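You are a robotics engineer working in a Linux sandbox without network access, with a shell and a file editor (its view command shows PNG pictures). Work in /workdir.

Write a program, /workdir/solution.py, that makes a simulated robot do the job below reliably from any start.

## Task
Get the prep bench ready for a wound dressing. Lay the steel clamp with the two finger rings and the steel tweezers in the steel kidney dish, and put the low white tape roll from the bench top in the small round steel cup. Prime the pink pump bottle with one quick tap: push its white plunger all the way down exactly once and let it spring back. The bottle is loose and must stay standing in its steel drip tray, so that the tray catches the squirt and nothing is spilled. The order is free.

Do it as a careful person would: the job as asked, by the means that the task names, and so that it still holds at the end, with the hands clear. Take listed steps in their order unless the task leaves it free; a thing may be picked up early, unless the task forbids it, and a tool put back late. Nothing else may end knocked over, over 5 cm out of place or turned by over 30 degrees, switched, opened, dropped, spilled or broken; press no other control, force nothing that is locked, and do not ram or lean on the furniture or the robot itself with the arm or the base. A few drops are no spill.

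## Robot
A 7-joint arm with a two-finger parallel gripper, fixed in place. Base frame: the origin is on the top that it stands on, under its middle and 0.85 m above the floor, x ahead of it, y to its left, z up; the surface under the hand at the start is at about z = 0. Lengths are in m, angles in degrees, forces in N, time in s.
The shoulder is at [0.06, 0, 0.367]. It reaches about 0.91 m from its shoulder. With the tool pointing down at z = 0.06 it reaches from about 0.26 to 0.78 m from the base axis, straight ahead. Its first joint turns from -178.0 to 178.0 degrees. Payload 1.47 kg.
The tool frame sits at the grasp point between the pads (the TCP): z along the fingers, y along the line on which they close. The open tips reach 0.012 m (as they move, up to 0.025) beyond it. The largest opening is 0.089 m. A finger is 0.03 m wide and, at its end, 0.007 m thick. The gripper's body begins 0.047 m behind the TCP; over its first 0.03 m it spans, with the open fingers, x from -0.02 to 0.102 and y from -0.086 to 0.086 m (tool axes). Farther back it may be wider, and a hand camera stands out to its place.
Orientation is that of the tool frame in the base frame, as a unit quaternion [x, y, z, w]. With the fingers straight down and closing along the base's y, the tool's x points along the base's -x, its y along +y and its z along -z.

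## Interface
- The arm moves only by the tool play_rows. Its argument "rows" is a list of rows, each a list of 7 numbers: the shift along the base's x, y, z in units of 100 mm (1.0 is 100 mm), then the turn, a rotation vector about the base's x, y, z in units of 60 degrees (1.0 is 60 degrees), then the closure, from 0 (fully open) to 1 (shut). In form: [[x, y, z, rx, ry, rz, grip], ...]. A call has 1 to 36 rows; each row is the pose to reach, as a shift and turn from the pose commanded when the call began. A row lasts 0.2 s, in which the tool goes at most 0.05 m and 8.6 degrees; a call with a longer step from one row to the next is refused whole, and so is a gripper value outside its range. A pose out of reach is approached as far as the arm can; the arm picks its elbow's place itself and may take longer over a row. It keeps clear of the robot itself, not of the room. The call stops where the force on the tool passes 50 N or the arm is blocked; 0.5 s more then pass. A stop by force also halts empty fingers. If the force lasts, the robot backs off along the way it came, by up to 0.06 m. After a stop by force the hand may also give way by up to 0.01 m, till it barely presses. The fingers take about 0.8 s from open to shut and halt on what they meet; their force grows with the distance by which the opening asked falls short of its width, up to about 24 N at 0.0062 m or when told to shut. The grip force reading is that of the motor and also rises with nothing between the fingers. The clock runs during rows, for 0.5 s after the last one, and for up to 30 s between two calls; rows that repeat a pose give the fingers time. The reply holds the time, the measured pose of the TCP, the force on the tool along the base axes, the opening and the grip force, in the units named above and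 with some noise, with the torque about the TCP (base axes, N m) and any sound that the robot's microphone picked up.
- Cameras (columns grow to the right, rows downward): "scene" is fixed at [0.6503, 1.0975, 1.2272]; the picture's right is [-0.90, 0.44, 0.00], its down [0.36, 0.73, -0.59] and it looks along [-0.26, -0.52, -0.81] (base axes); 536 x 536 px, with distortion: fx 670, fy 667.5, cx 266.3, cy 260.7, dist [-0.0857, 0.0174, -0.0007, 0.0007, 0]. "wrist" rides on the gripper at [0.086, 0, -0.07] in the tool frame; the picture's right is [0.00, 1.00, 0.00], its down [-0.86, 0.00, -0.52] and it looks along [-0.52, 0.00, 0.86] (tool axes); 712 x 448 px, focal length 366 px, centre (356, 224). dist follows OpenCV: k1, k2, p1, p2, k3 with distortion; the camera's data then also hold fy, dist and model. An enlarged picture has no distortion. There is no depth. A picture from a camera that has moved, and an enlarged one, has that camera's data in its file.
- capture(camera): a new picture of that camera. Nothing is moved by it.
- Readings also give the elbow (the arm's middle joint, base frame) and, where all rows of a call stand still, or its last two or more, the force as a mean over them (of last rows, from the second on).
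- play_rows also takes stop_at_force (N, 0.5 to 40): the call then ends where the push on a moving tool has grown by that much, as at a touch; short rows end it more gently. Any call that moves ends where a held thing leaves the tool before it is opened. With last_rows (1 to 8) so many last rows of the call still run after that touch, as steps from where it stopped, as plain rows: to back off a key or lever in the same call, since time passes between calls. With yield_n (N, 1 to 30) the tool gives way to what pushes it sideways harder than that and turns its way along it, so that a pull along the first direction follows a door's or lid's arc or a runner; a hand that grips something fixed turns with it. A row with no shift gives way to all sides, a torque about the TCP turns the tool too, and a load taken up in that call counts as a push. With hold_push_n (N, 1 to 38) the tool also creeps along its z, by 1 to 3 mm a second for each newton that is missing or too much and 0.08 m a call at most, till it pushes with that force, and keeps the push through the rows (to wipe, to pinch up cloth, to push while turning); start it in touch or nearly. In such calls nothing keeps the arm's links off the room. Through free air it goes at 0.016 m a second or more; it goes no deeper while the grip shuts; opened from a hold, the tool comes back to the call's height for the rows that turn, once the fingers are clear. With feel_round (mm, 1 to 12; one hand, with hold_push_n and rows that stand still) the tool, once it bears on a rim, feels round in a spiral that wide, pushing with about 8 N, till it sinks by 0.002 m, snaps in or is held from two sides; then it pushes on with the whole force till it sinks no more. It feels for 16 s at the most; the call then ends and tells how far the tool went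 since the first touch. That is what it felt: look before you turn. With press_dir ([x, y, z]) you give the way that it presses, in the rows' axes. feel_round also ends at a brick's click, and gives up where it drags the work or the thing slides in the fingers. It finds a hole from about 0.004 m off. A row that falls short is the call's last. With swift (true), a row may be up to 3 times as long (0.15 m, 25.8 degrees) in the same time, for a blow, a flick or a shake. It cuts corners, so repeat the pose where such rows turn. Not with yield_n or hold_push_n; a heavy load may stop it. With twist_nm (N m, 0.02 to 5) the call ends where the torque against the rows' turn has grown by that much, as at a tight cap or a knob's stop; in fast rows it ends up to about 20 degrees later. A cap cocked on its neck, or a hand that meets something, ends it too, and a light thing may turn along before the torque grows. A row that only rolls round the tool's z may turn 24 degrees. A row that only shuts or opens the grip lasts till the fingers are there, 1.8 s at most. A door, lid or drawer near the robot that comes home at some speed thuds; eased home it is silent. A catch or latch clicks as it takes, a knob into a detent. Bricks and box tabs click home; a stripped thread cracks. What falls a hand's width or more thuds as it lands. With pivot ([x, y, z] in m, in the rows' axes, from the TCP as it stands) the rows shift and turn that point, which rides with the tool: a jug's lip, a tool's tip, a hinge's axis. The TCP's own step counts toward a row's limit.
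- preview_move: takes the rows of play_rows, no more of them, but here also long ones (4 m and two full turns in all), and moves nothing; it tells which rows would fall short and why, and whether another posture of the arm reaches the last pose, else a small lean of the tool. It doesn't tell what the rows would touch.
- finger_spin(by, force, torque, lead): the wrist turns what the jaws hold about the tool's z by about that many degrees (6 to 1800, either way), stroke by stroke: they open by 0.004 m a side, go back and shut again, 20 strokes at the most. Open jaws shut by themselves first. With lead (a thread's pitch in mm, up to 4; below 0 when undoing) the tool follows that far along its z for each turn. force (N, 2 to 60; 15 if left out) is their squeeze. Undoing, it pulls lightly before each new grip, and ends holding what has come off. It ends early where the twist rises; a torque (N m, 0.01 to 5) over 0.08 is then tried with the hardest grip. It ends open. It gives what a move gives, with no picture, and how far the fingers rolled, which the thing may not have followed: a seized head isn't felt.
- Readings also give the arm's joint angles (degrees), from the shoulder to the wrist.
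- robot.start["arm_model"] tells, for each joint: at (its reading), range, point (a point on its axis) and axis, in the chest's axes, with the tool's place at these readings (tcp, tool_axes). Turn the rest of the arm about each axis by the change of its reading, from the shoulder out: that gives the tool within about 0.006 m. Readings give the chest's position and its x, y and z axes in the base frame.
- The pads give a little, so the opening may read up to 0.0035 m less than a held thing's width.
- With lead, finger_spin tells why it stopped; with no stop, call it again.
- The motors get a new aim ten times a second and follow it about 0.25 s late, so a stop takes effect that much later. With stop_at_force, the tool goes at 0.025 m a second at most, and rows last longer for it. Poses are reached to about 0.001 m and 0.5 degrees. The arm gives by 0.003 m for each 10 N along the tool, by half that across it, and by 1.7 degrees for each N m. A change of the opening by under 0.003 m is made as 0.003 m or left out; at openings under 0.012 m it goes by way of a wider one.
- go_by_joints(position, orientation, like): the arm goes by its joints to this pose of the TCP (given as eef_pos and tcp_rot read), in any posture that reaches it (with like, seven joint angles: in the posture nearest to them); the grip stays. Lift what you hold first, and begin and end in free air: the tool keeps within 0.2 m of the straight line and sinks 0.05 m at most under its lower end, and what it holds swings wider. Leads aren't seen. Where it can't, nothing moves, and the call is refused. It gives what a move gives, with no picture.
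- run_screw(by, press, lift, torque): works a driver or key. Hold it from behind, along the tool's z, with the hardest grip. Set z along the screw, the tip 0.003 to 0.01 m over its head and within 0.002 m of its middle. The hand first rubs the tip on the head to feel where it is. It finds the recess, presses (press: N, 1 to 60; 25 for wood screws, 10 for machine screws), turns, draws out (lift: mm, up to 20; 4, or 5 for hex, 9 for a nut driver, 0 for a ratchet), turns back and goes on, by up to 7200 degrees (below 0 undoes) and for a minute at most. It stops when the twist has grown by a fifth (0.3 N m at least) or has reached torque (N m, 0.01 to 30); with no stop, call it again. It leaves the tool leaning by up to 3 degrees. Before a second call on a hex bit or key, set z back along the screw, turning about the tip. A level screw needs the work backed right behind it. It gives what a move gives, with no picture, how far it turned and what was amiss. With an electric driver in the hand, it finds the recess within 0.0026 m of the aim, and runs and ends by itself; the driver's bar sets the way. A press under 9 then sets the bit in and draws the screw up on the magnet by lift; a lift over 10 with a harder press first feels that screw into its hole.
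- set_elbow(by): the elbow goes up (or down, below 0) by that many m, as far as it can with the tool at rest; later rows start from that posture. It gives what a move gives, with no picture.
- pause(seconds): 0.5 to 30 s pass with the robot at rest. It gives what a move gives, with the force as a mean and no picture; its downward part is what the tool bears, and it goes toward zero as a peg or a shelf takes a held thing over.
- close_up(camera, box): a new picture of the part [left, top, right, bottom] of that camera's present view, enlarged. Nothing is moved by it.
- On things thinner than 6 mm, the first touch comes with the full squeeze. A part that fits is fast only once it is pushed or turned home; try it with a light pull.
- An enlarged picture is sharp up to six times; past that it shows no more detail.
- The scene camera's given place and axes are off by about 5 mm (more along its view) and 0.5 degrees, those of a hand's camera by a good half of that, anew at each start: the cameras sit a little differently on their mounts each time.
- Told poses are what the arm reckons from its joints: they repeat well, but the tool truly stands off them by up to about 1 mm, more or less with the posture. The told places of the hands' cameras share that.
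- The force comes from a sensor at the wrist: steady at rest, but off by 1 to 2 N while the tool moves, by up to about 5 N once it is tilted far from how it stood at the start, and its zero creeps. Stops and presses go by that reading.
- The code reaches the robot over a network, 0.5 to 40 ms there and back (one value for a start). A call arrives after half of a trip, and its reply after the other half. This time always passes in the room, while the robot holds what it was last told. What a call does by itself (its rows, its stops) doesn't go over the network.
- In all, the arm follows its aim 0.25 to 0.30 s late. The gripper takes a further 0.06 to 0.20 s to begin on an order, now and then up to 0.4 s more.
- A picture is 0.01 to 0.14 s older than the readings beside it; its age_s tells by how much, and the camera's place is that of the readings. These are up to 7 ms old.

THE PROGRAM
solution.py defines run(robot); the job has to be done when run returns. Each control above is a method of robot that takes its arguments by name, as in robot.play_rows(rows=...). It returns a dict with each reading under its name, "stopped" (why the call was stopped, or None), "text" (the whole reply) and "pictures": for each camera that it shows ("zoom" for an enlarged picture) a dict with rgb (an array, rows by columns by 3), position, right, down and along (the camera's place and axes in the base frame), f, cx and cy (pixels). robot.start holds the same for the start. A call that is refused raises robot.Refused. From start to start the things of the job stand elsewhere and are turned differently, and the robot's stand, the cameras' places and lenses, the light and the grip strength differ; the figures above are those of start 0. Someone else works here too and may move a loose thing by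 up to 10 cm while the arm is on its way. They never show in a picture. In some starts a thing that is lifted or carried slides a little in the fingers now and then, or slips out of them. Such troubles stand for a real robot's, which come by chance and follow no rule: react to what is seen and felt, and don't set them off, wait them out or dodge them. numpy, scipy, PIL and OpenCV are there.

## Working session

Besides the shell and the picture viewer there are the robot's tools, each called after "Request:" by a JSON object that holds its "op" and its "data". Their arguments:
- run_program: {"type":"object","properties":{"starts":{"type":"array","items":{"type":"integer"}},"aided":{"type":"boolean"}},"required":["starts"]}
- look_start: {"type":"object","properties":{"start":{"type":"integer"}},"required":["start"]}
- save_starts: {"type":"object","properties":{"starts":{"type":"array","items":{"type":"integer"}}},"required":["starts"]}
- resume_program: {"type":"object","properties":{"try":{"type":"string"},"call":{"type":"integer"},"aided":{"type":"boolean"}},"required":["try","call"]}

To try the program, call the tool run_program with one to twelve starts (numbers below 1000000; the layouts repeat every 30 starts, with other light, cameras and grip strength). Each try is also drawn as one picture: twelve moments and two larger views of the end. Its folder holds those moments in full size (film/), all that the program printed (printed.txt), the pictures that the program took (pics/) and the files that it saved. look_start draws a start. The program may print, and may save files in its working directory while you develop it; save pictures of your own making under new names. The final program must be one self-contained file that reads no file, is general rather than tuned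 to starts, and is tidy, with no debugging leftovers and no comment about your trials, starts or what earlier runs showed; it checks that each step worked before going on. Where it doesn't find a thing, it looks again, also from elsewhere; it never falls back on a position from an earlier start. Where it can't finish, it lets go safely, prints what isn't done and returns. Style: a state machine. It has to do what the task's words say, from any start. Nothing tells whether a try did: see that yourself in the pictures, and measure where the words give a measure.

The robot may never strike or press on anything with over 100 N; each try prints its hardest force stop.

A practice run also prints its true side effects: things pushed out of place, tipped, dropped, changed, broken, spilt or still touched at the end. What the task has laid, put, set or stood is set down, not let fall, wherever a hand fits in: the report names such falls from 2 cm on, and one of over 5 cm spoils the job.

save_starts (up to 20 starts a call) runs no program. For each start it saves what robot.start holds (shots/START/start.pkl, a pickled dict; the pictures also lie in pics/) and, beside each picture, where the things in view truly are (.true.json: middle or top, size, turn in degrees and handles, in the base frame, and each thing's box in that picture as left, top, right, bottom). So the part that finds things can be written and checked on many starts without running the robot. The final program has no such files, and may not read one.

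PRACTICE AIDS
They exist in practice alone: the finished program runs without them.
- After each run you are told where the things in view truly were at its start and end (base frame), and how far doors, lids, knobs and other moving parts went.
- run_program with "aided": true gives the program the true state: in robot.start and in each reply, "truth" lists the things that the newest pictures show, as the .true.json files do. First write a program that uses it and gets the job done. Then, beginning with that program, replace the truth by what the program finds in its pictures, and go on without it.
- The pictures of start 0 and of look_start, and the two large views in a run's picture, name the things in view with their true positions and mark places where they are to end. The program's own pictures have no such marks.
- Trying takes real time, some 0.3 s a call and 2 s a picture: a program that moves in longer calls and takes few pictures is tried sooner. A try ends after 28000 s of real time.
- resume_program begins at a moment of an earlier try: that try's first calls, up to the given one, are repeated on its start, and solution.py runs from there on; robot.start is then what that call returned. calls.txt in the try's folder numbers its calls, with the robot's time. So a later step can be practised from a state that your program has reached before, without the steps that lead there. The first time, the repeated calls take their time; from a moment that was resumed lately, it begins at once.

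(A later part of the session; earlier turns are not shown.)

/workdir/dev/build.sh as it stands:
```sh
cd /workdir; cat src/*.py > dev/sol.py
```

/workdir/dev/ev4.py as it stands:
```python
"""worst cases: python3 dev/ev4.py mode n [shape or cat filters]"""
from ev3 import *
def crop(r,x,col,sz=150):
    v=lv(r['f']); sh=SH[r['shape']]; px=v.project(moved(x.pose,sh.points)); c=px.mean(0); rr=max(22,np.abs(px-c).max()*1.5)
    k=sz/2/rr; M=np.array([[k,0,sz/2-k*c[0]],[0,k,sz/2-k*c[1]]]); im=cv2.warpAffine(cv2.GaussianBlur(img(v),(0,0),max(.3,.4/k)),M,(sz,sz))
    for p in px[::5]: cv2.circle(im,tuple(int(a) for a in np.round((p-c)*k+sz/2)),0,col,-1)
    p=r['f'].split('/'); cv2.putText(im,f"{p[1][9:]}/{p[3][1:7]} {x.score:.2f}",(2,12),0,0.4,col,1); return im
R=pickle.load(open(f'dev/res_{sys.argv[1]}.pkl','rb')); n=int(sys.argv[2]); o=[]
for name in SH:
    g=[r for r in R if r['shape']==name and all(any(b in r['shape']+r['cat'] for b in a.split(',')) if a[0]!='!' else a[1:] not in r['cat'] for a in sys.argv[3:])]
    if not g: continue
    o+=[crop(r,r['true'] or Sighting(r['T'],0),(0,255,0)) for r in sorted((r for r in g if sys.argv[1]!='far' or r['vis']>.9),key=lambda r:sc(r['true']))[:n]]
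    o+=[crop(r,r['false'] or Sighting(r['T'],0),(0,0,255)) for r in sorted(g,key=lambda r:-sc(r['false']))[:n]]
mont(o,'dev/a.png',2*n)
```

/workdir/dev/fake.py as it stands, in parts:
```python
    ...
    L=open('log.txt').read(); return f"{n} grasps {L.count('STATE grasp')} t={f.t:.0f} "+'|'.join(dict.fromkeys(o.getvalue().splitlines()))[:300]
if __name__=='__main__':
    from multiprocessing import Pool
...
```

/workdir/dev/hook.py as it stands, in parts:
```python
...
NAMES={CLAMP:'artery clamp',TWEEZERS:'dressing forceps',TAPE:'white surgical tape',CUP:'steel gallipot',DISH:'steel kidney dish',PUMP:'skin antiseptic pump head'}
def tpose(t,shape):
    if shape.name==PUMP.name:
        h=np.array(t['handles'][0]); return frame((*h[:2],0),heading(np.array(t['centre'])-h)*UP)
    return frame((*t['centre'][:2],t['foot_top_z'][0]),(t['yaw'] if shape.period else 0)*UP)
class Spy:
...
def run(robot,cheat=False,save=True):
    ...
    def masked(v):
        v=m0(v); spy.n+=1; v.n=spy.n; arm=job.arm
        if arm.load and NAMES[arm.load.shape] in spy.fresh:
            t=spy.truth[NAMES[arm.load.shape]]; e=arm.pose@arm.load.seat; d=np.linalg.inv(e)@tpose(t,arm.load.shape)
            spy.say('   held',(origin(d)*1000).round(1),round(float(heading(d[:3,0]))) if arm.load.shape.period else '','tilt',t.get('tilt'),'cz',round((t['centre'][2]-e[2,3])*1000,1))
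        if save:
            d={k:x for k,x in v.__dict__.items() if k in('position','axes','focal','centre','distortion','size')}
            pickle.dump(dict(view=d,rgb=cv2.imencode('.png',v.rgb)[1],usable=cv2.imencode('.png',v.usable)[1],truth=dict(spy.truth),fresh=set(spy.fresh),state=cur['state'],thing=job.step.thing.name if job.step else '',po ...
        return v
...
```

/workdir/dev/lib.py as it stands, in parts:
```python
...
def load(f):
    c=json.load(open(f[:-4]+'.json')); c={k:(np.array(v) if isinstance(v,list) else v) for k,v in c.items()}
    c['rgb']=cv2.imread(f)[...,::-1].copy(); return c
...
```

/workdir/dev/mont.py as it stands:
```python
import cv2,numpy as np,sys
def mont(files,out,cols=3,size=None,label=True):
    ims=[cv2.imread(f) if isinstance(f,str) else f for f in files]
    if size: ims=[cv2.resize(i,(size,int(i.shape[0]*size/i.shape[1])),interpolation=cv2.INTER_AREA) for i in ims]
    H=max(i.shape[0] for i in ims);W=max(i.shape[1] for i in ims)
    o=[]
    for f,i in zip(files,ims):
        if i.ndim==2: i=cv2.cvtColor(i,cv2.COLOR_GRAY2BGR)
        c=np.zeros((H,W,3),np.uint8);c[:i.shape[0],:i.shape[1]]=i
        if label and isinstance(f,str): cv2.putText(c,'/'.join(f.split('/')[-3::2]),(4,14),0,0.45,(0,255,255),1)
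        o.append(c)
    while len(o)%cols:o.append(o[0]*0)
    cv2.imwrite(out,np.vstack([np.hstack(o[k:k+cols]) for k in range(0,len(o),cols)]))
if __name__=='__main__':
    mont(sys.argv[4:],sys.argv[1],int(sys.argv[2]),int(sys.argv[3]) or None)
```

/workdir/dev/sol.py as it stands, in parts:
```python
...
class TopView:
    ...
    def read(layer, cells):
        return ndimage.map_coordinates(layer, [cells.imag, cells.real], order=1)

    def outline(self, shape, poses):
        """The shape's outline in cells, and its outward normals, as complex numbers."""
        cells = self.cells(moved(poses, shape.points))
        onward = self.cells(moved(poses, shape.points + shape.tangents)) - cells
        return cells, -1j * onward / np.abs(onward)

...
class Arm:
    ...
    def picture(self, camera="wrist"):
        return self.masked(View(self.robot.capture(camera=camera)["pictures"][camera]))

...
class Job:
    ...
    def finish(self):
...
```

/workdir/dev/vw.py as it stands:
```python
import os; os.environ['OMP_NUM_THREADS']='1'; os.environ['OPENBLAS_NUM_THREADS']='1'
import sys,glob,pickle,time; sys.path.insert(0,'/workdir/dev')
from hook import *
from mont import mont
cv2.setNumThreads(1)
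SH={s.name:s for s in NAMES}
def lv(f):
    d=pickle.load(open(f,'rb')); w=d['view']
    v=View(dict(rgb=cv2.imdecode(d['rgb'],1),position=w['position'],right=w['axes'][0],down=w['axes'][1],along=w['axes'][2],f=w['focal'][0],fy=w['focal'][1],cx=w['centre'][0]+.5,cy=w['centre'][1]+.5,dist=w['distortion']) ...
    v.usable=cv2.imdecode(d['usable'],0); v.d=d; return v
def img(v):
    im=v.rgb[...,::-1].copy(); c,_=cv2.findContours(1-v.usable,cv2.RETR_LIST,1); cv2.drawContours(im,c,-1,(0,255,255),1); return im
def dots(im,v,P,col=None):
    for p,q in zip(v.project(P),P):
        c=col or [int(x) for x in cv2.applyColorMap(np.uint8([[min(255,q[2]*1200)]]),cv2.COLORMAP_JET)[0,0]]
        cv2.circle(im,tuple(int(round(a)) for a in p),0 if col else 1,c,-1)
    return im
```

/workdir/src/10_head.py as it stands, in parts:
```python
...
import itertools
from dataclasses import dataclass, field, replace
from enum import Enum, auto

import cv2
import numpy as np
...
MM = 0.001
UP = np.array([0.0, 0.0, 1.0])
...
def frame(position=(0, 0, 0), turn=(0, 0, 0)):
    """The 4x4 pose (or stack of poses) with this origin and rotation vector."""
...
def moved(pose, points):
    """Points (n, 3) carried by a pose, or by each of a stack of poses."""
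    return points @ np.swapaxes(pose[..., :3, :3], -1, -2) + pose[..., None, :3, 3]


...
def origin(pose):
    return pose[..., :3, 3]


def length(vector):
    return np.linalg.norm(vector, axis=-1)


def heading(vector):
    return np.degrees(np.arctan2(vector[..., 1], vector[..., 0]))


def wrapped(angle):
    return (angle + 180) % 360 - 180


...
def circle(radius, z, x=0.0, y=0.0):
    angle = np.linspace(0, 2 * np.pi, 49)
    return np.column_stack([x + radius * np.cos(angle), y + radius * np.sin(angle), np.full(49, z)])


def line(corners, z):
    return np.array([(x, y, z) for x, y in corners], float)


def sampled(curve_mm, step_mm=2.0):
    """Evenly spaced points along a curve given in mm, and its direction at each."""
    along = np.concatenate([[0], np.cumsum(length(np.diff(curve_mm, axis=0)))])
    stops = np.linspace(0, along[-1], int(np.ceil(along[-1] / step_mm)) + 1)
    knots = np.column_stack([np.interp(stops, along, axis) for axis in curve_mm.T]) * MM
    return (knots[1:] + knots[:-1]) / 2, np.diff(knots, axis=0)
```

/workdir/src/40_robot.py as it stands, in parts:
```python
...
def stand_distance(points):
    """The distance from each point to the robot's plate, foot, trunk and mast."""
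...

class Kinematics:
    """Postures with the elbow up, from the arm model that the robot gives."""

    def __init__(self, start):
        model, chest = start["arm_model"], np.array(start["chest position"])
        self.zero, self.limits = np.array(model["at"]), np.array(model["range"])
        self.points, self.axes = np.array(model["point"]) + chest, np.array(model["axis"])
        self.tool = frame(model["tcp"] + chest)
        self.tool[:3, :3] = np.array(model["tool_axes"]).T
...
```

```bash
cd /workdir && cp -r src src_ctx2 && cat > src/30_vision.py <<'E'
# ---------------------------------------------------------------- pictures

FAINT_EDGE = 0.004  # change of log brightness per cell that barely counts as an edge


class View:
    """A picture with its camera.  `usable` is zero where the hand is in the way."""

    def __init__(self, picture):
        self.rgb = np.ascontiguousarray(picture["rgb"], dtype=np.uint8)
        self.position = np.asarray(picture["position"], float)
        self.axes = np.array([picture["right"], picture["down"], picture["along"]], float)
        self.focal = np.array([picture["f"], picture.get("fy", picture["f"])])
        self.centre = np.array([picture["cx"], picture["cy"]]) - 0.5
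        self.distortion = picture.get("dist")
        self.size = np.array(self.rgb.shape[1::-1])
        self.usable = np.ones(self.rgb.shape[:2], np.uint8)

    @cached_property
    def colours(self):
        """The picture, scaled so that its large pale surfaces have the colour (1, 1, 1)."""
        pixels = self.rgb[::4, ::4].reshape(-1, 3)
        by_paleness = pixels[np.argsort(pixels.min(1))]
        return np.float32(self.rgb / (np.median(by_paleness[-len(pixels) // 3:], axis=0) + 1))

    def project(self, points):
        """Pixel places of base-frame points; those out of sight land far outside."""
        local = (np.asarray(points) - self.position) @ self.axes.T
        x, y = np.moveaxis(local[..., :2] / np.maximum(local[..., 2:], 1e-3), -1, 0)
        if self.distortion is not None:
            k1, k2, p1, p2, k3 = self.distortion
            r2 = np.minimum(x * x + y * y, 1.2)
            bend = 1 + r2 * (k1 + r2 * (k2 + r2 * k3))
            x, y = (x * bend + 2 * p1 * x * y + p2 * (r2 + 2 * x * x),
                    y * bend + 2 * p2 * x * y + p1 * (r2 + 2 * y * y))
        return np.clip(np.stack([x, y], -1) * self.focal + self.centre, -1e4, 1e4)

    def shows(self, points):
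        """Which points are in the picture, and hidden by neither the hand nor the robot's stand."""
        usable = ndimage.map_coordinates(self.usable, self.project(points).T[::-1], order=0)
        return (usable > 0) & ~behind_stand(points, self.position)

    def grain(self, point):
        """The width that one pixel covers at this point."""
        return max((point - self.position) @ self.axes[2], 0.05) / self.focal[0]

    def onto(self, points, level):
        """Where the lines of sight through the points cross a level, as x + iy."""
        rays = points - self.position
        flat = self.position + rays * ((level - self.position[2]) / rays[..., 2:])
        return flat[..., 0] + 1j * flat[..., 1]


class TopView:
    """A square of a picture redrawn from straight above, as maps of its edges and colours."""

    def __init__(self, view, centre, reach, cell):
        self.view, self.level, self.cell = view, centre[2], cell
        self.corner = complex(centre[0] - reach, centre[1] - reach)
        steps = np.arange(int(2 * reach / cell) + 1) * cell
        x, y = np.meshgrid(self.corner.real + steps, self.corner.imag + steps)
        pixels = view.project(np.stack([x, y, np.full_like(x, self.level)], -1)).astype(np.float32)
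        smooth = cv2.GaussianBlur(view.colours, (0, 0), np.clip(0.4 * cell / view.grain(centre), 0.5, 3))
        rgb = cv2.remap(smooth, pixels, None, cv2.INTER_LINEAR, borderMode=cv2.BORDER_REPLICATE)
        seen = cv2.remap(view.usable, pixels, None, cv2.INTER_NEAREST).astype(np.float32)

        shade = cv2.GaussianBlur(np.log(rgb.mean(-1) + 0.15), (0, 0), 0.7)
        slope = (cv2.Scharr(shade, -1, 1, 0) + 1j * cv2.Scharr(shade, -1, 0, 1)) / 32
        steepness = np.abs(slope) + 1e-6
        slope *= np.maximum(0, 1 - cv2.GaussianBlur(steepness, (0, 0), 2.5) / steepness)  # drops soft shadows
        energy = cv2.GaussianBlur(np.abs(slope) ** 2, (0, 0), 0.8)
        uphill = ndimage.gaussian_filter(slope, 0.6)

        brightest = rgb.max(-1) + 0.01
        grey = np.clip((rgb.min(-1) / brightest - 0.7) / 0.1, 0, 1)
        light = np.clip((brightest - 0.3) / 0.15, 0, 1)
        even = 1 / (1 + energy / (3 * FAINT_EDGE) ** 2)
        red, green, blue = np.moveaxis(rgb, -1, 0)
        layers = {
            Cue.EDGE: ndimage.gaussian_filter(slope ** 2, 0.8) / (energy + FAINT_EDGE ** 2),
            Cue.RIM: uphill / np.hypot(np.abs(uphill), FAINT_EDGE),
            Cue.PLAIN: np.minimum.reduce([grey, light, even]),
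            Cue.DARK: np.clip((0.7 - brightest) / 0.2, 0, 1),
            Cue.PINK: (red > 1.3 * green) & (blue > 0.95 * green) & (red > 1.15 * blue),
        }
        self.layers = {cue: layer * seen for cue, layer in layers.items()}

    def stamp(self, mark, poses):
        """The cells that a mark covers at these poses, and what is expected there, as complex numbers."""
        cells, onward = ((self.view.onto(moved(poses, points), self.level) - self.corner) / self.cell
                         for points in (mark.points, mark.points + mark.tangents))
        outward = -1j * (onward - cells) / np.abs(onward - cells)
        return cells, outward ** {Cue.EDGE: 2, Cue.RIM: 1}.get(mark.cue, 0) * mark.weight / len(mark.points)

    def score(self, shape, poses):
        """How well the shape fits at each pose: 1 at best, and less by the weight of each mark that fails."""
        score = 1
        for mark in shape.marks:
            cells, expected = self.stamp(mark, poses)
            found = ndimage.map_coordinates(self.layers[mark.cue], [cells.imag, cells.real], order=1)
            score = score + (found * expected.conj()).real.sum(-1) - mark.weight
        return score

    def sweep(self, shape, foot, radius):
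        """Rough sightings of the shape within a radius, from trying all places and turns."""
        side = len(self.layers[Cue.EDGE])
        size = fft.next_fast_len(side)
        middle = (complex(*foot[:2]) - self.corner) / self.cell
        spectra = {mark.cue: fft.fft2(np.complex64(self.layers[mark.cue]), (size, size)) for mark in shape.marks}
        turns, scores = np.arange(0, 360, 360 if shape.is_round else 4), []
        for turn in turns:
            stamps = {cue: np.zeros((size, size), np.complex64) for cue in spectra}
            for mark in shape.marks:
                cells, expected = self.stamp(mark, frame(foot, turn * UP))
                cells = np.round(cells - middle)
                np.add.at(stamps[mark.cue], (cells.imag.astype(int) % size, cells.real.astype(int) % size), expected)
            product = sum(spectra[cue] * fft.fft2(stamp).conj() for cue, stamp in stamps.items())
            scores.append(fft.ifft2(product).real[:side, :side].copy())
        best, best_turn = np.max(scores, 0), turns[np.argmax(scores, 0)]
        sightings = []
        for row, column in np.argwhere(best == ndimage.maximum_filter(best, 13)):
            place = self.corner + complex(column, row) * self.cell
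            if abs(place - complex(*foot[:2])) < radius and best[row, column] > 0.1:
                pose = frame((place.real, place.imag, foot[2]), best_turn[row, column] * UP)
                sightings.append(Sighting(pose, best[row, column]))
        return sightings


def top_view(view, shape, foot, radius, cell):
    """A top view wide enough for the shape to stand anywhere within a radius, no finer than the picture."""
    centre = foot + shape.level * UP
    span = np.abs(view.onto(foot + shape.points, centre[2]) - complex(*foot[:2])).max()
    return TopView(view, centre, radius + min(span, 0.2), max(cell, 0.7 * view.grain(centre)))


def refine(view, shape, pose):
    """Slide and turn a rough pose until the outline fits best."""
    nudges = np.array(list(itertools.product((0, -1, 1), (0, -1, 1), (0,) if shape.is_round else (0, -1, 1))))
    lever = length(shape.points[:, :2]).max()
    for cell in (1.5 * MM, 0.7 * MM):
        top = top_view(view, shape, origin(pose), 0.015, cell)
        step = 2 * top.cell
        for _ in range(24):
            trials = pose @ frame(nudges * (step, step, 0), nudges * UP * np.degrees(step / lever))
            scores = top.score(shape, trials)
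            pose = trials[scores.argmax()]
            if scores.argmax() == 0:
                step /= 2
                if step < top.cell / 5:
                    break
    return Sighting(pose, scores.max())


def find(view, shape, feet, radius, count=4):
    """Sightings of a shape that stands within a radius of one of the points `feet`, best first."""
    rough = []
    for foot in np.atleast_2d(feet):
        if view.shows(foot + circle(radius / 2, shape.level)[::6]).any():
            rough += top_view(view, shape, foot, radius, 1.5 * MM).sweep(shape, foot, radius)
    return distinct(refine(view, shape, sighting.pose) for sighting in distinct(rough, count))


def distinct(sightings, count=None):
    """The best sightings, best first, without repeats of the same place."""
    kept = []
    for sighting in sorted(sightings, key=lambda sighting: -sighting.score):
        if len(kept) != count and all(length(origin(sighting.pose - other.pose)) > 0.01 for other in kept):
            kept.append(sighting)
    return kept


E
cat > src/20_shapes.py <<'E'
# ---------------------------------------------------------------- the things

class Cue(Enum):
    EDGE = auto()   # an outline, lighter or darker than its background
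    RIM = auto()    # an anticlockwise outline that is darker inside than outside
    PLAIN = auto()  # an even, pale, colourless surface
    DARK = auto()
    PINK = auto()


@dataclass
class Mark:
    """Points on or round a thing at which a picture of it shows a cue."""
    cue: Cue
    weight: float
    points: np.ndarray
    tangents: np.ndarray

    @classmethod
    def along(cls, cue, weight, *curves_mm):
        return cls(cue, weight, *sampled(curves_mm, 2))


@dataclass(eq=False)
class Shape:
    """A kind of thing in its own frame: its marks, points on its body, and the height of its main outline."""
    name: str
    level: float
    good: float  # the least score that counts as a sighting
    body: np.ndarray
    marks: list
    is_round: bool = False

    @property
    def points(self):
        return np.vstack([mark.points for mark in self.marks])

    def only(self, keep):
        """The shape with just those points of each mark that the function keeps."""
        marks = [(mark, np.broadcast_to(keep(mark), len(mark.points))) for mark in self.marks]
        return replace(self, marks=[replace(mark, points=mark.points[kept], tangents=mark.tangents[kept])
                                    for mark, kept in marks if kept.any()])


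@dataclass
class Sighting:
    """A thing as found in a picture: the pose of its foot, and how well it matched."""
    pose: np.ndarray
    score: float


def both_sides(*curves):
    return [curve * (1, side, 1) for curve in curves for side in (1, -1)]


def kidney(half, z):
    """A closed outline from its right half."""
    return line(half + [(-x, y) for x, y in half[-2::-1]], z)


def body(*curves_mm):
    return sampled(curves_mm, 4)[0]


# Curves are in mm.
CLAMP_OUTLINE = both_sides(
    circle(12.6, 3, -55.5, 17.3), circle(7.5, 3, -55.5, 17.3),
    line([(-44, 13.5), (27, 1.5), (51, 3.3)], 4), line([(-38, 9.3), (16, 0.3)], 4), line([(51, 1.8), (67, 1.8)], 4),
    line([(-42, 0), (-42, 8)], 4), line([(-38.5, 0), (-38.5, 8)], 4))
CLAMP_SURROUND = both_sides(line([(-77, 0), (-77, 24), (-62, 39), (-44, 36), (-28, 21), (27, 12), (72, 12), (77, 0)], 2))
TWEEZERS_OUTLINE = both_sides(*(line([(-70, 1), (3, 7.2), (70, 3.7)], z) for z in (1, 8)))
DISH_RIM = kidney([(0, -41.5), (20, -40), (40, -36.5), (60, -29.5), (76, -19.5), (88, -7), (94, 5), (95.5, 15),
                   (92.5, 25), (86, 32.5), (75, 38.5), (58, 41), (0, 40.5)], 38)
DISH_LIP = kidney([(0, -45.5), (22, -44), (44, -40), (64, -33), (82, -22), (95, -8), (101.5, 5), (103, 16),
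                   (100, 27), (93, 35.5), (80, 42), (62, 44.5), (0, 44)], 37)
DISH_WALL = DISH_RIM * (0.935, 0.925, 0.55)

CLAMP = Shape("clamp", 4 * MM, 0.4, body(*CLAMP_OUTLINE), [
    Mark.along(Cue.EDGE, 1, *CLAMP_OUTLINE),
    Mark.along(Cue.PLAIN, 0.5, *CLAMP_SURROUND)])
TWEEZERS = Shape("tweezers", 5 * MM, 0.4, body(*TWEEZERS_OUTLINE), [
    Mark.along(Cue.EDGE, 1, *TWEEZERS_OUTLINE),
    Mark.along(Cue.PLAIN, 1, *both_sides(line([(-79, 11), (3, 19), (79, 14)], 3))),
    *(Mark.along(Cue.PLAIN, 0.5, line([(x, -12), (x, 12)], 3)) for x in (-82, 82))])
TAPE = Shape("white tape roll", 25 * MM, 0.5, body(circle(24, 0), circle(24, 25), circle(12, 25)), [
    Mark.along(Cue.EDGE, 0.5, circle(23.6, 24.5)),
    Mark.along(Cue.RIM, 0.5, circle(12, 25)),
    Mark.along(Cue.PLAIN, 1, circle(18, 25))], is_round=True)
CUP = Shape("steel cup", 43 * MM, 0.5, body(circle(35.3, 43), circle(31, 20)), [
    Mark.along(Cue.EDGE, 0.5, circle(35.3, 43)),
    Mark.along(Cue.RIM, 0.5, circle(34, 43)),
    Mark.along(Cue.PLAIN, 0.3, circle(50, 30))], is_round=True)
DISH = Shape("kidney dish", 38 * MM, 0.5, body(DISH_LIP, DISH_RIM, DISH_WALL), [
    Mark.along(Cue.EDGE, 0.5, DISH_LIP),
    Mark.along(Cue.RIM, 0.5, DISH_RIM),
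    Mark.along(Cue.PLAIN, 0.3, DISH_LIP * (1.15, 1.35, 0.7))])
PUMP = Shape("pump bottle", 196 * MM, 0.4, body(
    *(circle(43, z) for z in range(10, 140, 15)), circle(18.5, 196), *both_sides(line([(22, 5.5), (100, 5.5)], 190))), [
    Mark.along(Cue.EDGE, 0.7, circle(18.5, 196)),
    Mark.along(Cue.EDGE, 0.3, *both_sides(line([(22, 5.5), (100, 5.5)], 190))),
    Mark.along(Cue.PLAIN, 0.5, circle(9, 198)),
    Mark.along(Cue.PINK, 0.5, circle(33, 120))])


E
python3 - <<'E'
import re
p='/workdir/src/10_head.py'; s=open(p).read()
s=s[:s.index('def sampled')]+'''def sampled(curves_mm, step_mm):
    """Evenly spaced points along curves given in mm, and the direction at each."""
    points, tangents = [], []
    for curve in curves_mm:
        along = np.concatenate([[0], np.cumsum(length(np.diff(curve, axis=0)))])
        stops = np.linspace(0, along[-1], int(np.ceil(along[-1] / step_mm)) + 1)
        knots = np.column_stack([np.interp(stops, along, axis) for axis in curve.T]) * MM
        points.append((knots[1:] + knots[:-1]) / 2)
        tangents.append(np.diff(knots, axis=0))
    return np.vstack(points), np.vstack(tangents)


'''
s=s.replace('from dataclasses import dataclass, field, replace\nfrom enum import Enum, auto\n','from dataclasses import dataclass, field, replace\nfrom enum import Enum, auto\nfrom functools import cached_property\n')
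open(p,'w').write(s)
p='/workdir/src/40_robot.py'; s=open(p).read()
s=s.replace('''class Kinematics:''','''def behind_stand(points, camera):
    """Which points the robot's stand hides from a camera."""
    rays = (camera - points) / length(camera - points)[:, None]
    return (stand_distance(points + np.multiply.outer(np.arange(0, 0.3, 0.01), rays)) == 0).any(0)


class Kinematics:''')
open(p,'w').write(s)
E
cat > dev/ev3.py <<'E'
"""evaluate on saved views: python3 dev/ev3.py near|far sweep|cached [shape filters] -> dev/res_<mode>.pkl ; cached re-refines stored candidates"""
from vw import *
import collections
TILES=np.array([(x,y,0.) for x in np.arange(-0.0,1.0,0.3) for y in np.arange(-0.9,1.0,0.3)])
def one(a):
    f,only,cache=a; v=lv(f); d=v.d; out=[]; far=d['state'] in('survey','search')
    for sh in NAMES:
        t=d['truth'].get(NAMES[sh])
        if not t or (only and not any(o in sh.name for o in only)): continue
        T=tpose(t,sh); vis=v.shows(moved(T,sh.marks[0].points)).mean(); foot=origin(T)*(1,1,0)
        D=d['truth'].get(NAMES[DISH])
        if sh in(CLAMP,TWEEZERS) and D and length((origin(T)-D['centre'])[:2])<0.05: continue
        if not far and (vis<0.95 or length(v.project(foot+sh.level*UP)-v.size/2)>200 or T[2,3]>0.03): continue
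        t0=time.time()
        if cache is not None:
            if (f,sh.name) not in cache: continue
            S=sol.distinct([sol.refine(v,sh,p) for p in cache[f,sh.name]])
        elif far: S=sol.find(v,sh,TILES,0.22,8)
        else: S=sol.find(v,sh,foot+(0.02,0.01,0),0.2,5)
        e=[length((origin(s.pose)-origin(T))[:2]) for s in S]
        ok=[x<(0.04 if far else 0.012) and (sh.is_round or abs(wrapped((2 if sh is TWEEZERS else 1)*(heading(s.pose[:3,0])-heading(T[:3,0]))))<20) for s,x in zip(S,e)]
        tr=[s for s,o in zip(S,ok) if o]; fa=[s for s,o,x in zip(S,ok,e) if not o and (x>0.05 or s.score>=S[0].score)]
        out.append(dict(f=f,shape=sh.name,cat=('scene' if v.size[0]==v.size[1] else 'wide') if far else 'look',vis=vis,T=T,true=tr[0] if tr else None,false=fa[0] if fa else None,dt=time.time()-t0,cand=[s.pose for s in tr[:1]+fa[:3]]+([] if tr else [frame((0,0,-T[2,3]))@T])))
    return out
def sc(s): return s.score if s else 0
if __name__=='__main__':
    from multiprocessing import Pool
    mode=sys.argv[1]; F=[]; cf=f'dev/cache_{mode}.pkl'; cache=pickle.load(open(cf,'rb')) if os.path.exists(cf) else {}
    for r in sorted(glob.glob(os.environ.get('R','runs/0*'))):
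        A=sorted(glob.glob(r+'/views/*.pkl')); I=[f for f in A if 'inspect' in f]
        F+=[f for f in A if 'survey' in f or 'search' in f] if mode=='far' else [f for f in A if 'finish' in f or 'review' in f]+I[::3]
    with Pool(2) as p: R=sum(p.map(one,[(f,sys.argv[3:],{k:c for k,c in cache.items() if k[0]==f} if sys.argv[2]=='cached' else None) for f in F],1),[])
    if sys.argv[2]!='cached': cache.update({(r['f'],r['shape']):r['cand'] for r in R}); pickle.dump(cache,open(cf,'wb'))
    pickle.dump(R,open(f'dev/res_{mode}.pkl','wb')); G=collections.defaultdict(list)
    for r in R: G[r['shape'],r['cat']].append(r)
    for k in sorted(G):
        g=G[k]; tr=sorted(sc(r['true']) for r in g if r['vis']>0.95); fa=sorted((sc(r['false']) for r in g),reverse=True)
        e=[length((origin(r['true'].pose)-origin(r['T']))[:2])*1000 for r in g if r['true'] and r['vis']>.95] or [0]
        print(f"{k[0][:9]:9s} {k[1]:5s} n={len(tr):2d} true",*[f'{x:.2f}' for x in tr[:4]],f'med {np.median(tr or [0]):.2f} | false',*[f'{x:.2f}' for x in fa[:3]],f"| err {np.median(e):.1f} {max(e):.1f} {np.mean([r['dt'] for r in g]):.1f}s")
E
sed -i "s/t\['yaw'\] if shape.period else 0/0 if shape.is_round else t['yaw']/; s/if arm.load.shape.period else ''/if not arm.load.shape.is_round else ''/" dev/hook.py
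sed -i "s/px=v.project(moved(x.pose,sh.points))/px=v.project(moved(x.pose,sh.only(lambda m:m.cue in(Cue.EDGE,Cue.RIM)).points))/; s/r\['vis'\]>.9)/r['vis']>.95)/" dev/ev4.py
sh dev/build.sh && time python3 dev/ev3.py near sweep
```

```text
clamp     look  n=29 true 0.35 0.42 0.54 0.62 med 0.72 | false 0.36 0.35 0.35 | err 2.8 8.9 0.6s
kidney di look  n=45 true 0.53 0.62 0.67 0.68 med 0.84 | false 0.33 0.30 0.29 | err 2.8 4.5 0.9s
pump bott look  n= 5 true 0.80 0.81 0.82 0.84 med 0.82 | false 0.10 0.10 0.09 | err 2.0 3.5 0.7s
steel cup look  n=45 true 0.61 0.70 0.75 0.77 med 0.93 | false 0.41 0.41 0.40 | err 2.7 5.6 0.1s
tweezers  look  n=15 true 0.00 0.00 0.00 0.00 med 0.73 | false 0.57 0.53 0.52 | err 2.7 7.6 0.6s
white tap look  n=58 true 0.82 0.83 0.83 0.85 med 0.94 | false 0.45 0.36 0.35 | err 2.4 6.7 0.1s
real	0m41.380s
user	1m16.689s
sys	0m4.356s
```

```bash
cd /workdir && time timeout 570 python3 dev/ev3.py far sweep clamp tweez tape cup
```

```text
clamp     scene n=14 true 0.62 0.62 0.63 0.64 med 0.72 | false 0.40 0.39 0.37 | err 10.5 21.3 7.5s
clamp     wide  n= 7 true 0.59 0.63 0.69 0.73 med 0.73 | false 0.36 0.36 0.36 | err 3.4 5.1 7.1s
steel cup scene n=14 true 0.70 0.70 0.71 0.74 med 0.90 | false 0.44 0.42 0.39 | err 8.1 23.7 1.2s
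steel cup wide  n= 4 true 0.73 0.75 0.84 0.87 med 0.80 | false 0.57 0.43 0.40 | err 2.1 4.5 0.9s
tweezers  scene n=14 true 0.59 0.60 0.71 0.73 med 0.77 | false 0.65 0.63 0.63 | err 8.9 20.7 8.3s
tweezers  wide  n= 8 true 0.00 0.37 0.74 0.79 med 0.81 | false 0.67 0.61 0.61 | err 3.9 33.1 7.4s
white tap scene n=14 true 0.89 0.89 0.91 0.93 med 0.94 | false 0.43 0.42 0.42 | err 7.0 20.1 1.0s
white tap wide  n=13 true 0.77 0.92 0.92 0.92 med 0.95 | false 0.43 0.36 0.35 | err 2.6 7.3 0.7s
real	4m6.196s
user	7m33.929s
sys	0m15.798s
```

```bash
cd /workdir && time timeout 570 python3 dev/ev3.py far sweep dish pump
```

```text
kidney di scene n=14 true 0.41 0.43 0.47 0.51 med 0.59 | false 0.38 0.36 0.34 | err 7.9 23.2 13.5s
kidney di wide  n= 7 true 0.54 0.72 0.76 0.82 med 0.82 | false 0.30 0.27 0.27 | err 4.2 7.9 11.6s
pump bott scene n=14 true 0.53 0.56 0.61 0.62 med 0.65 | false 0.06 0.05 0.01 | err 6.3 16.6 11.5s
pump bott wide  n= 6 true 0.44 0.61 0.63 0.63 med 0.63 | false 0.04 0.02 0.01 | err 8.0 10.4 7.5s
real	5m14.153s
user	9m39.809s
sys	0m26.256s
```

```bash
cd /workdir && python3 dev/ev4.py near 4 clamp,tweez,dish && cp dev/a.png dev/b.png && python3 dev/ev3.py far cached tweez dish && python3 dev/ev4.py far 4 && python3 -c "
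import cv2,numpy as np
cv2.imwrite('dev/a.png',np.vstack([cv2.imread('dev/b.png'),cv2.imread('dev/a.png')]))"
```

```text
kidney di scene n=14 true 0.41 0.43 0.47 0.49 med 0.59 | false 0.38 0.36 0.34 | err 8.1 23.1 0.4s
kidney di wide  n= 7 true 0.54 0.72 0.76 0.82 med 0.82 | false 0.30 0.27 0.27 | err 4.2 8.0 0.4s
tweezers  scene n=14 true 0.58 0.60 0.71 0.73 med 0.76 | false 0.65 0.64 0.63 | err 8.6 20.8 0.3s
tweezers  wide  n= 8 true 0.20 0.37 0.74 0.79 med 0.81 | false 0.67 0.61 0.61 | err 6.3 32.9 0.2s
```

View /workdir/dev/a.png

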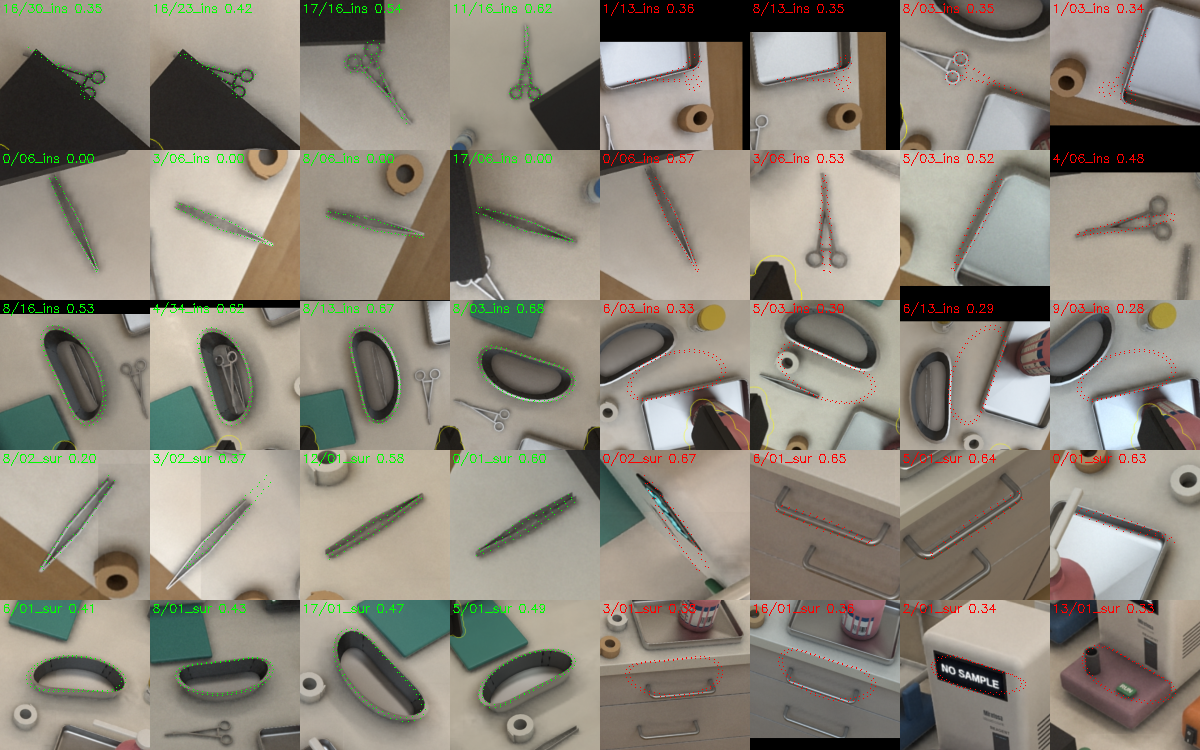

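```bash
cd /workdir && python3 - <<'E'
p='/workdir/src/20_shapes.py'; s=open(p).read()
s=s.replace('''    Mark.along(Cue.EDGE, 1, *TWEEZERS_OUTLINE),
    Mark.along(Cue.PLAIN, 1, *both_sides(line([(-79, 11), (3, 19), (79, 14)], 3))),
    *(Mark.along(Cue.PLAIN, 0.5, line([(x, -12), (x, 12)], 3)) for x in (-82, 82))])''','''    Mark.along(Cue.EDGE, 0.8, *TWEEZERS_OUTLINE),
    Mark.along(Cue.EDGE, 0.2, *both_sides(line([(-70, 1), (-60, 1.9)], 5), line([(60, 4.2), (70, 3.7)], 5))),
    Mark.along(Cue.PLAIN, 1, *both_sides(line([(-79, 0), (-77, 10), (3, 18), (77, 13), (79, 0)], 3)))])''')
s=s.replace('''    Mark.along(Cue.EDGE, 0.5, circle(35.3, 43)),
    Mark.along(Cue.RIM, 0.5, circle(34, 43)),
''','''    Mark.along(Cue.EDGE, 0.5, circle(35.3, 43)),
    Mark.along(Cue.RIM, 0.4, circle(34, 43)),
    Mark.along(Cue.DARK, 0.3, circle(30, 43)),
''')
s=s.replace('''    Mark.along(Cue.EDGE, 0.5, DISH_LIP),
    Mark.along(Cue.RIM, 0.5, DISH_RIM),
''','''    Mark.along(Cue.EDGE, 0.3, DISH_LIP),
    Mark.along(Cue.RIM, 0.6, DISH_RIM),
    Mark.along(Cue.DARK, 0.3, DISH_RIM * (0.96, 0.9, 1)),
''')
open(p,'w').write(s)
E
cat > dev/ev5.py <<'E'
"""confirmation at hovers"""
from vw import *
import collections
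GOAL={CLAMP.name:DISH,TWEEZERS.name:DISH,TAPE.name:CUP}
def one(f):
    v=lv(f); d=v.d; th=SH[d['thing']]; sh=GOAL[th.name] if d['load'] else th; T=tpose(d['truth'][NAMES[sh]],sh); T[2,3]=0; rng=np.random.default_rng(1)
    def conf(dist,ang):
        a=rng.uniform(0,7); G=frame((dist*np.cos(a),dist*np.sin(a),0))@T@frame(turn=rng.uniform(-ang,ang)*UP)
        vis=v.shows(moved(G,sh.marks[0].points)).mean()
        return (sol.refine(v,sh.only(lambda m:v.shows(moved(G,m.points))),G) if vis>.1 else Sighting(G,0)),vis,G
    s,vis,G=conf(0.004,1); fa=[conf(x,20) for x in(0.025,0.04,0.06,0.08,0.1)]; fa=max([x[0] for x in fa if x[1]>.3]+[Sighting(T,0)],key=lambda x:x.score)
    return dict(f=f,shape=sh.name,cat=d['state'],vis=vis,T=T,true=s,false=fa,e=(origin(s.pose)-origin(T))@d['pose'][:3,:3]*1000)
if __name__=='__main__':
    from multiprocessing import Pool
    F=[f for f in sorted(glob.glob(os.environ.get('R','runs/0*')+'/views/*.pkl')) if 'approach' in f or 'carry' in f]
    with Pool(2) as p: R=p.map(one,F,1)
    pickle.dump(R,open('dev/res_hover.pkl','wb'))
    for n in SH:
        g=[r for r in R if r['shape']==n]
        if g: print(n,'score/vis',*[f"{r['true'].score:.2f}/{r['vis']:.1f}" for r in sorted(g,key=lambda r:r['true'].score)[:6]],'false',np.sort([r['false'].score for r in g])[::-1][:4].round(2),'minvis',np.sort([r['vis'] for r in g])[:4].round(2),'\n   ',*[f"{r['f'].split('/')[1][9:]}:{r['e'][0]:.0f},{r['e'][1]:.0f}" for r in g][:30])
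E
sh dev/build.sh; python3 dev/ev3.py near sweep tweez dish cup; python3 dev/ev3.py far cached tweez dish cup; python3 dev/ev5.py; python3 - <<'E'
import json,numpy as np
for n in range(0,20,2):
    T={t['name']:t for t in json.load(open(f'/workdir/shots/{n}/pics/000_scene.true.json'))['things']}
    h=T['skin antiseptic pump head']; k=[x for x in T if 'tray' in x]
    print(n,k,end=' ')
    if k:
        t=T[k[0]]; p=np.array(h['handles'][0]); u=np.array(h['centre'])-p; a=np.arctan2(u[1],u[0]); d=np.array(t['centre'])-p; print(round(d[0]*np.cos(a)+d[1]*np.sin(a),3),round(-d[0]*np.sin(a)+d[1]*np.cos(a),3),t['yaw'],round(np.degrees(a)),end=';')
E
```

```text
kidney di look  n=45 true 0.58 0.67 0.68 0.70 med 0.88 | false 0.26 0.24 0.23 | err 2.8 4.4 1.2s
steel cup look  n=45 true 0.66 0.73 0.78 0.80 med 0.94 | false 0.42 0.42 0.39 | err 2.7 5.7 0.2s
tweezers  look  n=15 true 0.41 0.48 0.57 0.60 med 0.71 | false 0.67 0.49 0.49 | err 2.6 6.4 0.7s
kidney di scene n=14 true 0.37 0.40 0.42 0.44 med 0.53 | false 0.37 0.36 0.36 | err 8.0 22.9 0.6s
kidney di wide  n= 7 true 0.48 0.71 0.75 0.84 med 0.84 | false 0.24 0.22 0.21 | err 4.3 7.6 0.5s
steel cup scene n=14 true 0.65 0.66 0.67 0.71 med 0.85 | false 0.46 0.40 0.35 | err 7.9 23.8 0.2s
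steel cup wide  n= 4 true 0.69 0.70 0.79 0.84 med 0.75 | false 0.58 0.42 0.35 | err 2.1 4.3 0.2s
tweezers  scene n=14 true 0.52 0.56 0.63 0.66 med 0.74 | false 0.70 0.68 0.67 | err 9.3 20.8 0.4s
tweezers  wide  n= 8 true 0.63 0.66 0.73 0.74 med 0.78 | false 0.79 0.77 0.76 | err 4.6 12.9 0.3s
clamp score/vis 0.59/1.0 0.59/1.0 0.60/1.0 0.61/0.9 0.63/1.0 0.63/1.0 false [0.95 0.8  0.78 0.73] minvis [0.66 0.83 0.93 0.95] 
    1:2,1 0:-1,1 2:2,-1 3:5,-1 4:-0,-1 4:-1,-1 5:-2,-1 6:-1,3 8:-1,-2 9:3,2 9:3,3 9:3,3 11:-1,-2 12:-3,3 13:-0,-0 16:1,1 16:1,2 16:5,1 16:4,2 17:-3,3
tweezers score/vis 0.60/1.0 0.67/1.0 0.72/1.0 0.78/1.0 0.80/1.0 0.86/1.0 false [0.97 0.96 0.95 0.93] minvis [1. 1. 1. 1.] 
    1:1,1 0:-5,1 2:-1,0 2:-2,0 3:0,-1 4:-2,-3 5:-2,-1 6:-3,2 8:-0,1 9:-2,2 11:-3,-1 12:-4,2 13:-2,1 16:-1,2 17:-3,3
white tape roll score/vis 0.78/1.0 0.80/1.0 0.82/1.0 0.82/1.0 0.87/1.0 0.87/1.0 false [0.16 0.13 0.11 0.11] minvis [1. 1. 1. 1.] 
    1:-0,1 0:-2,0 2:1,1 3:1,-1 4:-1,-2 5:-0,-2 6:-0,2 8:2,-1 9:1,3 11:-1,-1 12:-1,2 12:-0,1 13:-1,1 13:0,0 16:1,2 17:0,3
steel cup score/vis 0.38/0.6 0.48/0.6 0.49/0.6 0.60/0.7 0.77/0.6 0.81/0.6 false [0.95 0.81 0.77 0.73] minvis [0.51 0.54 0.56 0.57] 
    1:1,0 0:1,0 2:10,1 3:0,-1 4:-0,-1 5:-1,-1 6:-4,2 8:1,-1 9:1,2 11:0,-2 12:-1,0 13:1,1 16:3,2 17:4,2
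kidney dish score/vis 0.46/0.4 0.66/0.6 0.73/0.5 0.76/0.2 0.78/0.6 0.78/0.6 false [0.83 0.78 0.76 0.74] minvis [0.16 0.18 0.27 0.35] 
    1:-3,1 1:-4,1 0:-3,1 0:-2,-1 0:-2,1 2:0,-1 2:-4,-2 3:-1,-2 3:0,-1 4:-4,-0 4:-3,-1 5:-2,-0 5:-4,-2 6:-3,2 6:1,3 8:-4,1 8:-3,0 9:-1,2 9:-1,2 11:-3,-1 11:-2,-1 12:-5,1 12:-6,2 13:1,-1 13:1,-0 16:-2,1 17:1,3 17:1,3
0 [] 2 [] 4 [] 6 [] 8 [] 10 [] 12 [] 14 [] 16 [] 18 [] 
```

```bash
cd /workdir && sed -i 's/fa=max(\[x\[0\] for x in fa if x\[1\]>.3\]/fa=max([x[0] for x in fa if x[1]>.3 and length(moved(x[0].pose,sh.body)-moved(x[2],sh.body)).mean()<.012]/' dev/ev5.py && python3 - <<'E'
p='/workdir/dev/ev4.py'; s=open(p).read()
s=s.replace("(2,12),0,0.4,col,1); return im","(2,12),0,0.4,col,1)\n    top=sol.top_view(v,sh,origin(x.pose),0.015,0.0007); part=sh.only(lambda m:v.shows(moved(x.pose,m.points)))\n    cv2.putText(im,' '.join(f'{100*(1+(top.score(replace(sh,marks=[m]),x.pose[None])[0]-1)/m.weight):.0f}' for m in part.marks),(2,sz-4),0,0.4,(0,255,255),1); return im")
open(p,'w').write(s)
E
python3 dev/ev5.py | grep score; python3 dev/ev4.py hover 4 cup,dish && cp dev/a.png dev/b.png && python3 dev/ev4.py far 4 tweez,dish && cp dev/a.png dev/c.png && python3 dev/ev4.py near 4 tweez && python3 -c "
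import cv2,numpy as np
cv2.imwrite('dev/a.png',np.vstack([cv2.imread(f'dev/{k}.png') for k in 'bca']))"
```

```text
clamp score/vis 0.59/1.0 0.59/1.0 0.60/1.0 0.61/0.9 0.63/1.0 0.63/1.0 false [0.36 0.25 0.24 0.22] minvis [0.66 0.83 0.93 0.95] 
tweezers score/vis 0.60/1.0 0.67/1.0 0.72/1.0 0.78/1.0 0.80/1.0 0.86/1.0 false [0.6  0.47 0.11 0.11] minvis [1. 1. 1. 1.] 
white tape roll score/vis 0.78/1.0 0.80/1.0 0.82/1.0 0.82/1.0 0.87/1.0 0.87/1.0 false [0.16 0.09 0.08 0.07] minvis [1. 1. 1. 1.] 
steel cup score/vis 0.38/0.6 0.48/0.6 0.49/0.6 0.60/0.7 0.77/0.6 0.81/0.6 false [0.02 0.   0.   0.  ] minvis [0.51 0.54 0.56 0.57] 
kidney dish score/vis 0.46/0.4 0.66/0.6 0.73/0.5 0.76/0.2 0.78/0.6 0.78/0.6 false [0.41 0.39 0.32 0.29] minvis [0.16 0.18 0.27 0.35] 
```

View /workdir/dev/a.png

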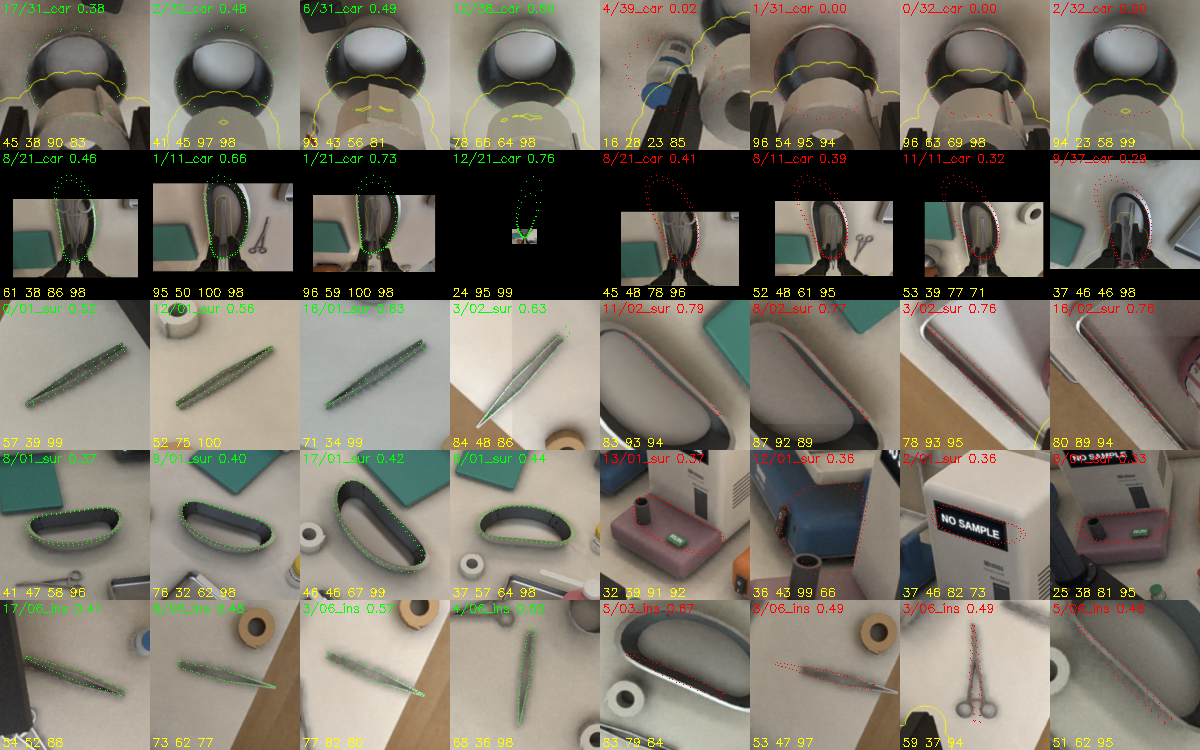

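```bash
cd /workdir && cat > /tmp/t.py <<'E'
import sys; sys.path.insert(0,'/workdir/dev')
from vw import *
o=[]
for r in ['010_start0','010_start2','010_start5','013_start12','013_start16','013_start17']:
    F=sorted(glob.glob(f'runs/{r}/views/*finish.pkl'))
    if not F: continue
    v=lv(F[0]); T=tpose(v.d['truth'][NAMES[PUMP]],PUMP)
    x,y=np.meshgrid(np.arange(-150,250)*MM,np.arange(-110,110)*MM); P=moved(T,np.stack([x,y,x*0+0.022],-1).reshape(-1,3)); px=v.project(P).reshape(220,400,2).astype(np.float32)
    im=cv2.remap(img(v),px,None,1)
    for k in range(0,400,50): cv2.line(im,(k,105),(k,115),(0,255,0))
    for k in range(10,220,50): cv2.line(im,(245,k),(255,k),(0,255,0))
    o.append(im)
mont(o,'dev/a.png',3)
import collections; S=collections.defaultdict(list)
for mode in('far','near'):
  for (f,n),c in pickle.load(open(f'dev/cache_{mode}.pkl','rb')).items():
    v=lv(f); sh=SH[n]; P=moved(c[0],sh.only(lambda m:m.cue is Cue.PLAIN).points); P=P[v.shows(P)]
    if len(P)<10: continue
    px=v.project(P).astype(int); C=cv2.blur(v.colours,(3,3))[px[:,1],px[:,0]]; S[n,mode].append((np.percentile(C.max(1),25),np.percentile(C.min(1)/C.max(1),25)))
for k,a in S.items(): a=np.sort(a,0); print(k,a[:4,0].round(2),np.median(a[:,0]).round(2),a[:4,1].round(2),np.median(a[:,1]).round(2))
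E
python3 /tmp/t.py
```

```text
('clamp', 'far') [0.64 0.65 0.67 0.68] 0.96 [0.89 0.93 0.94 0.95] 0.98
('tweezers', 'far') [0.61 0.67 0.68 0.74] 0.91 [0.86 0.9  0.93 0.94] 0.97
('white tape roll', 'far') [1.02 1.03 1.04 1.05] 1.08 [0.94 0.94 0.94 0.95] 0.96
('steel cup', 'far') [0.54 0.56 0.57 0.58] 0.71 [0.89 0.91 0.93 0.93] 0.96
('kidney dish', 'far') [0.56 0.62 0.64 0.65] 0.75 [0.86 0.88 0.88 0.89] 0.95
('pump bottle', 'far') [0.59 0.74 0.87 1.02] 1.12 [0.89 0.91 0.93 0.94] 0.95
('clamp', 'near') [0.23 0.24 0.64 0.85] 0.94 [0.95 0.96 0.96 0.96] 0.97
('kidney dish', 'near') [0.67 0.68 0.69 0.69] 0.79 [0.84 0.9  0.9  0.9 ] 0.94
('tweezers', 'near') [0.63 0.74 0.78 0.83] 0.91 [0.96 0.97 0.97 0.97] 0.98
('white tape roll', 'near') [0.82 0.82 0.83 0.88] 1.03 [0.94 0.95 0.95 0.95] 0.97
('steel cup', 'near') [0.64 0.64 0.65 0.65] 0.76 [0.89 0.91 0.91 0.93] 0.96
('pump bottle', 'near') [1.09 1.11 1.11 1.11] 1.11 [0.94 0.95 0.95 0.96] 0.95
```

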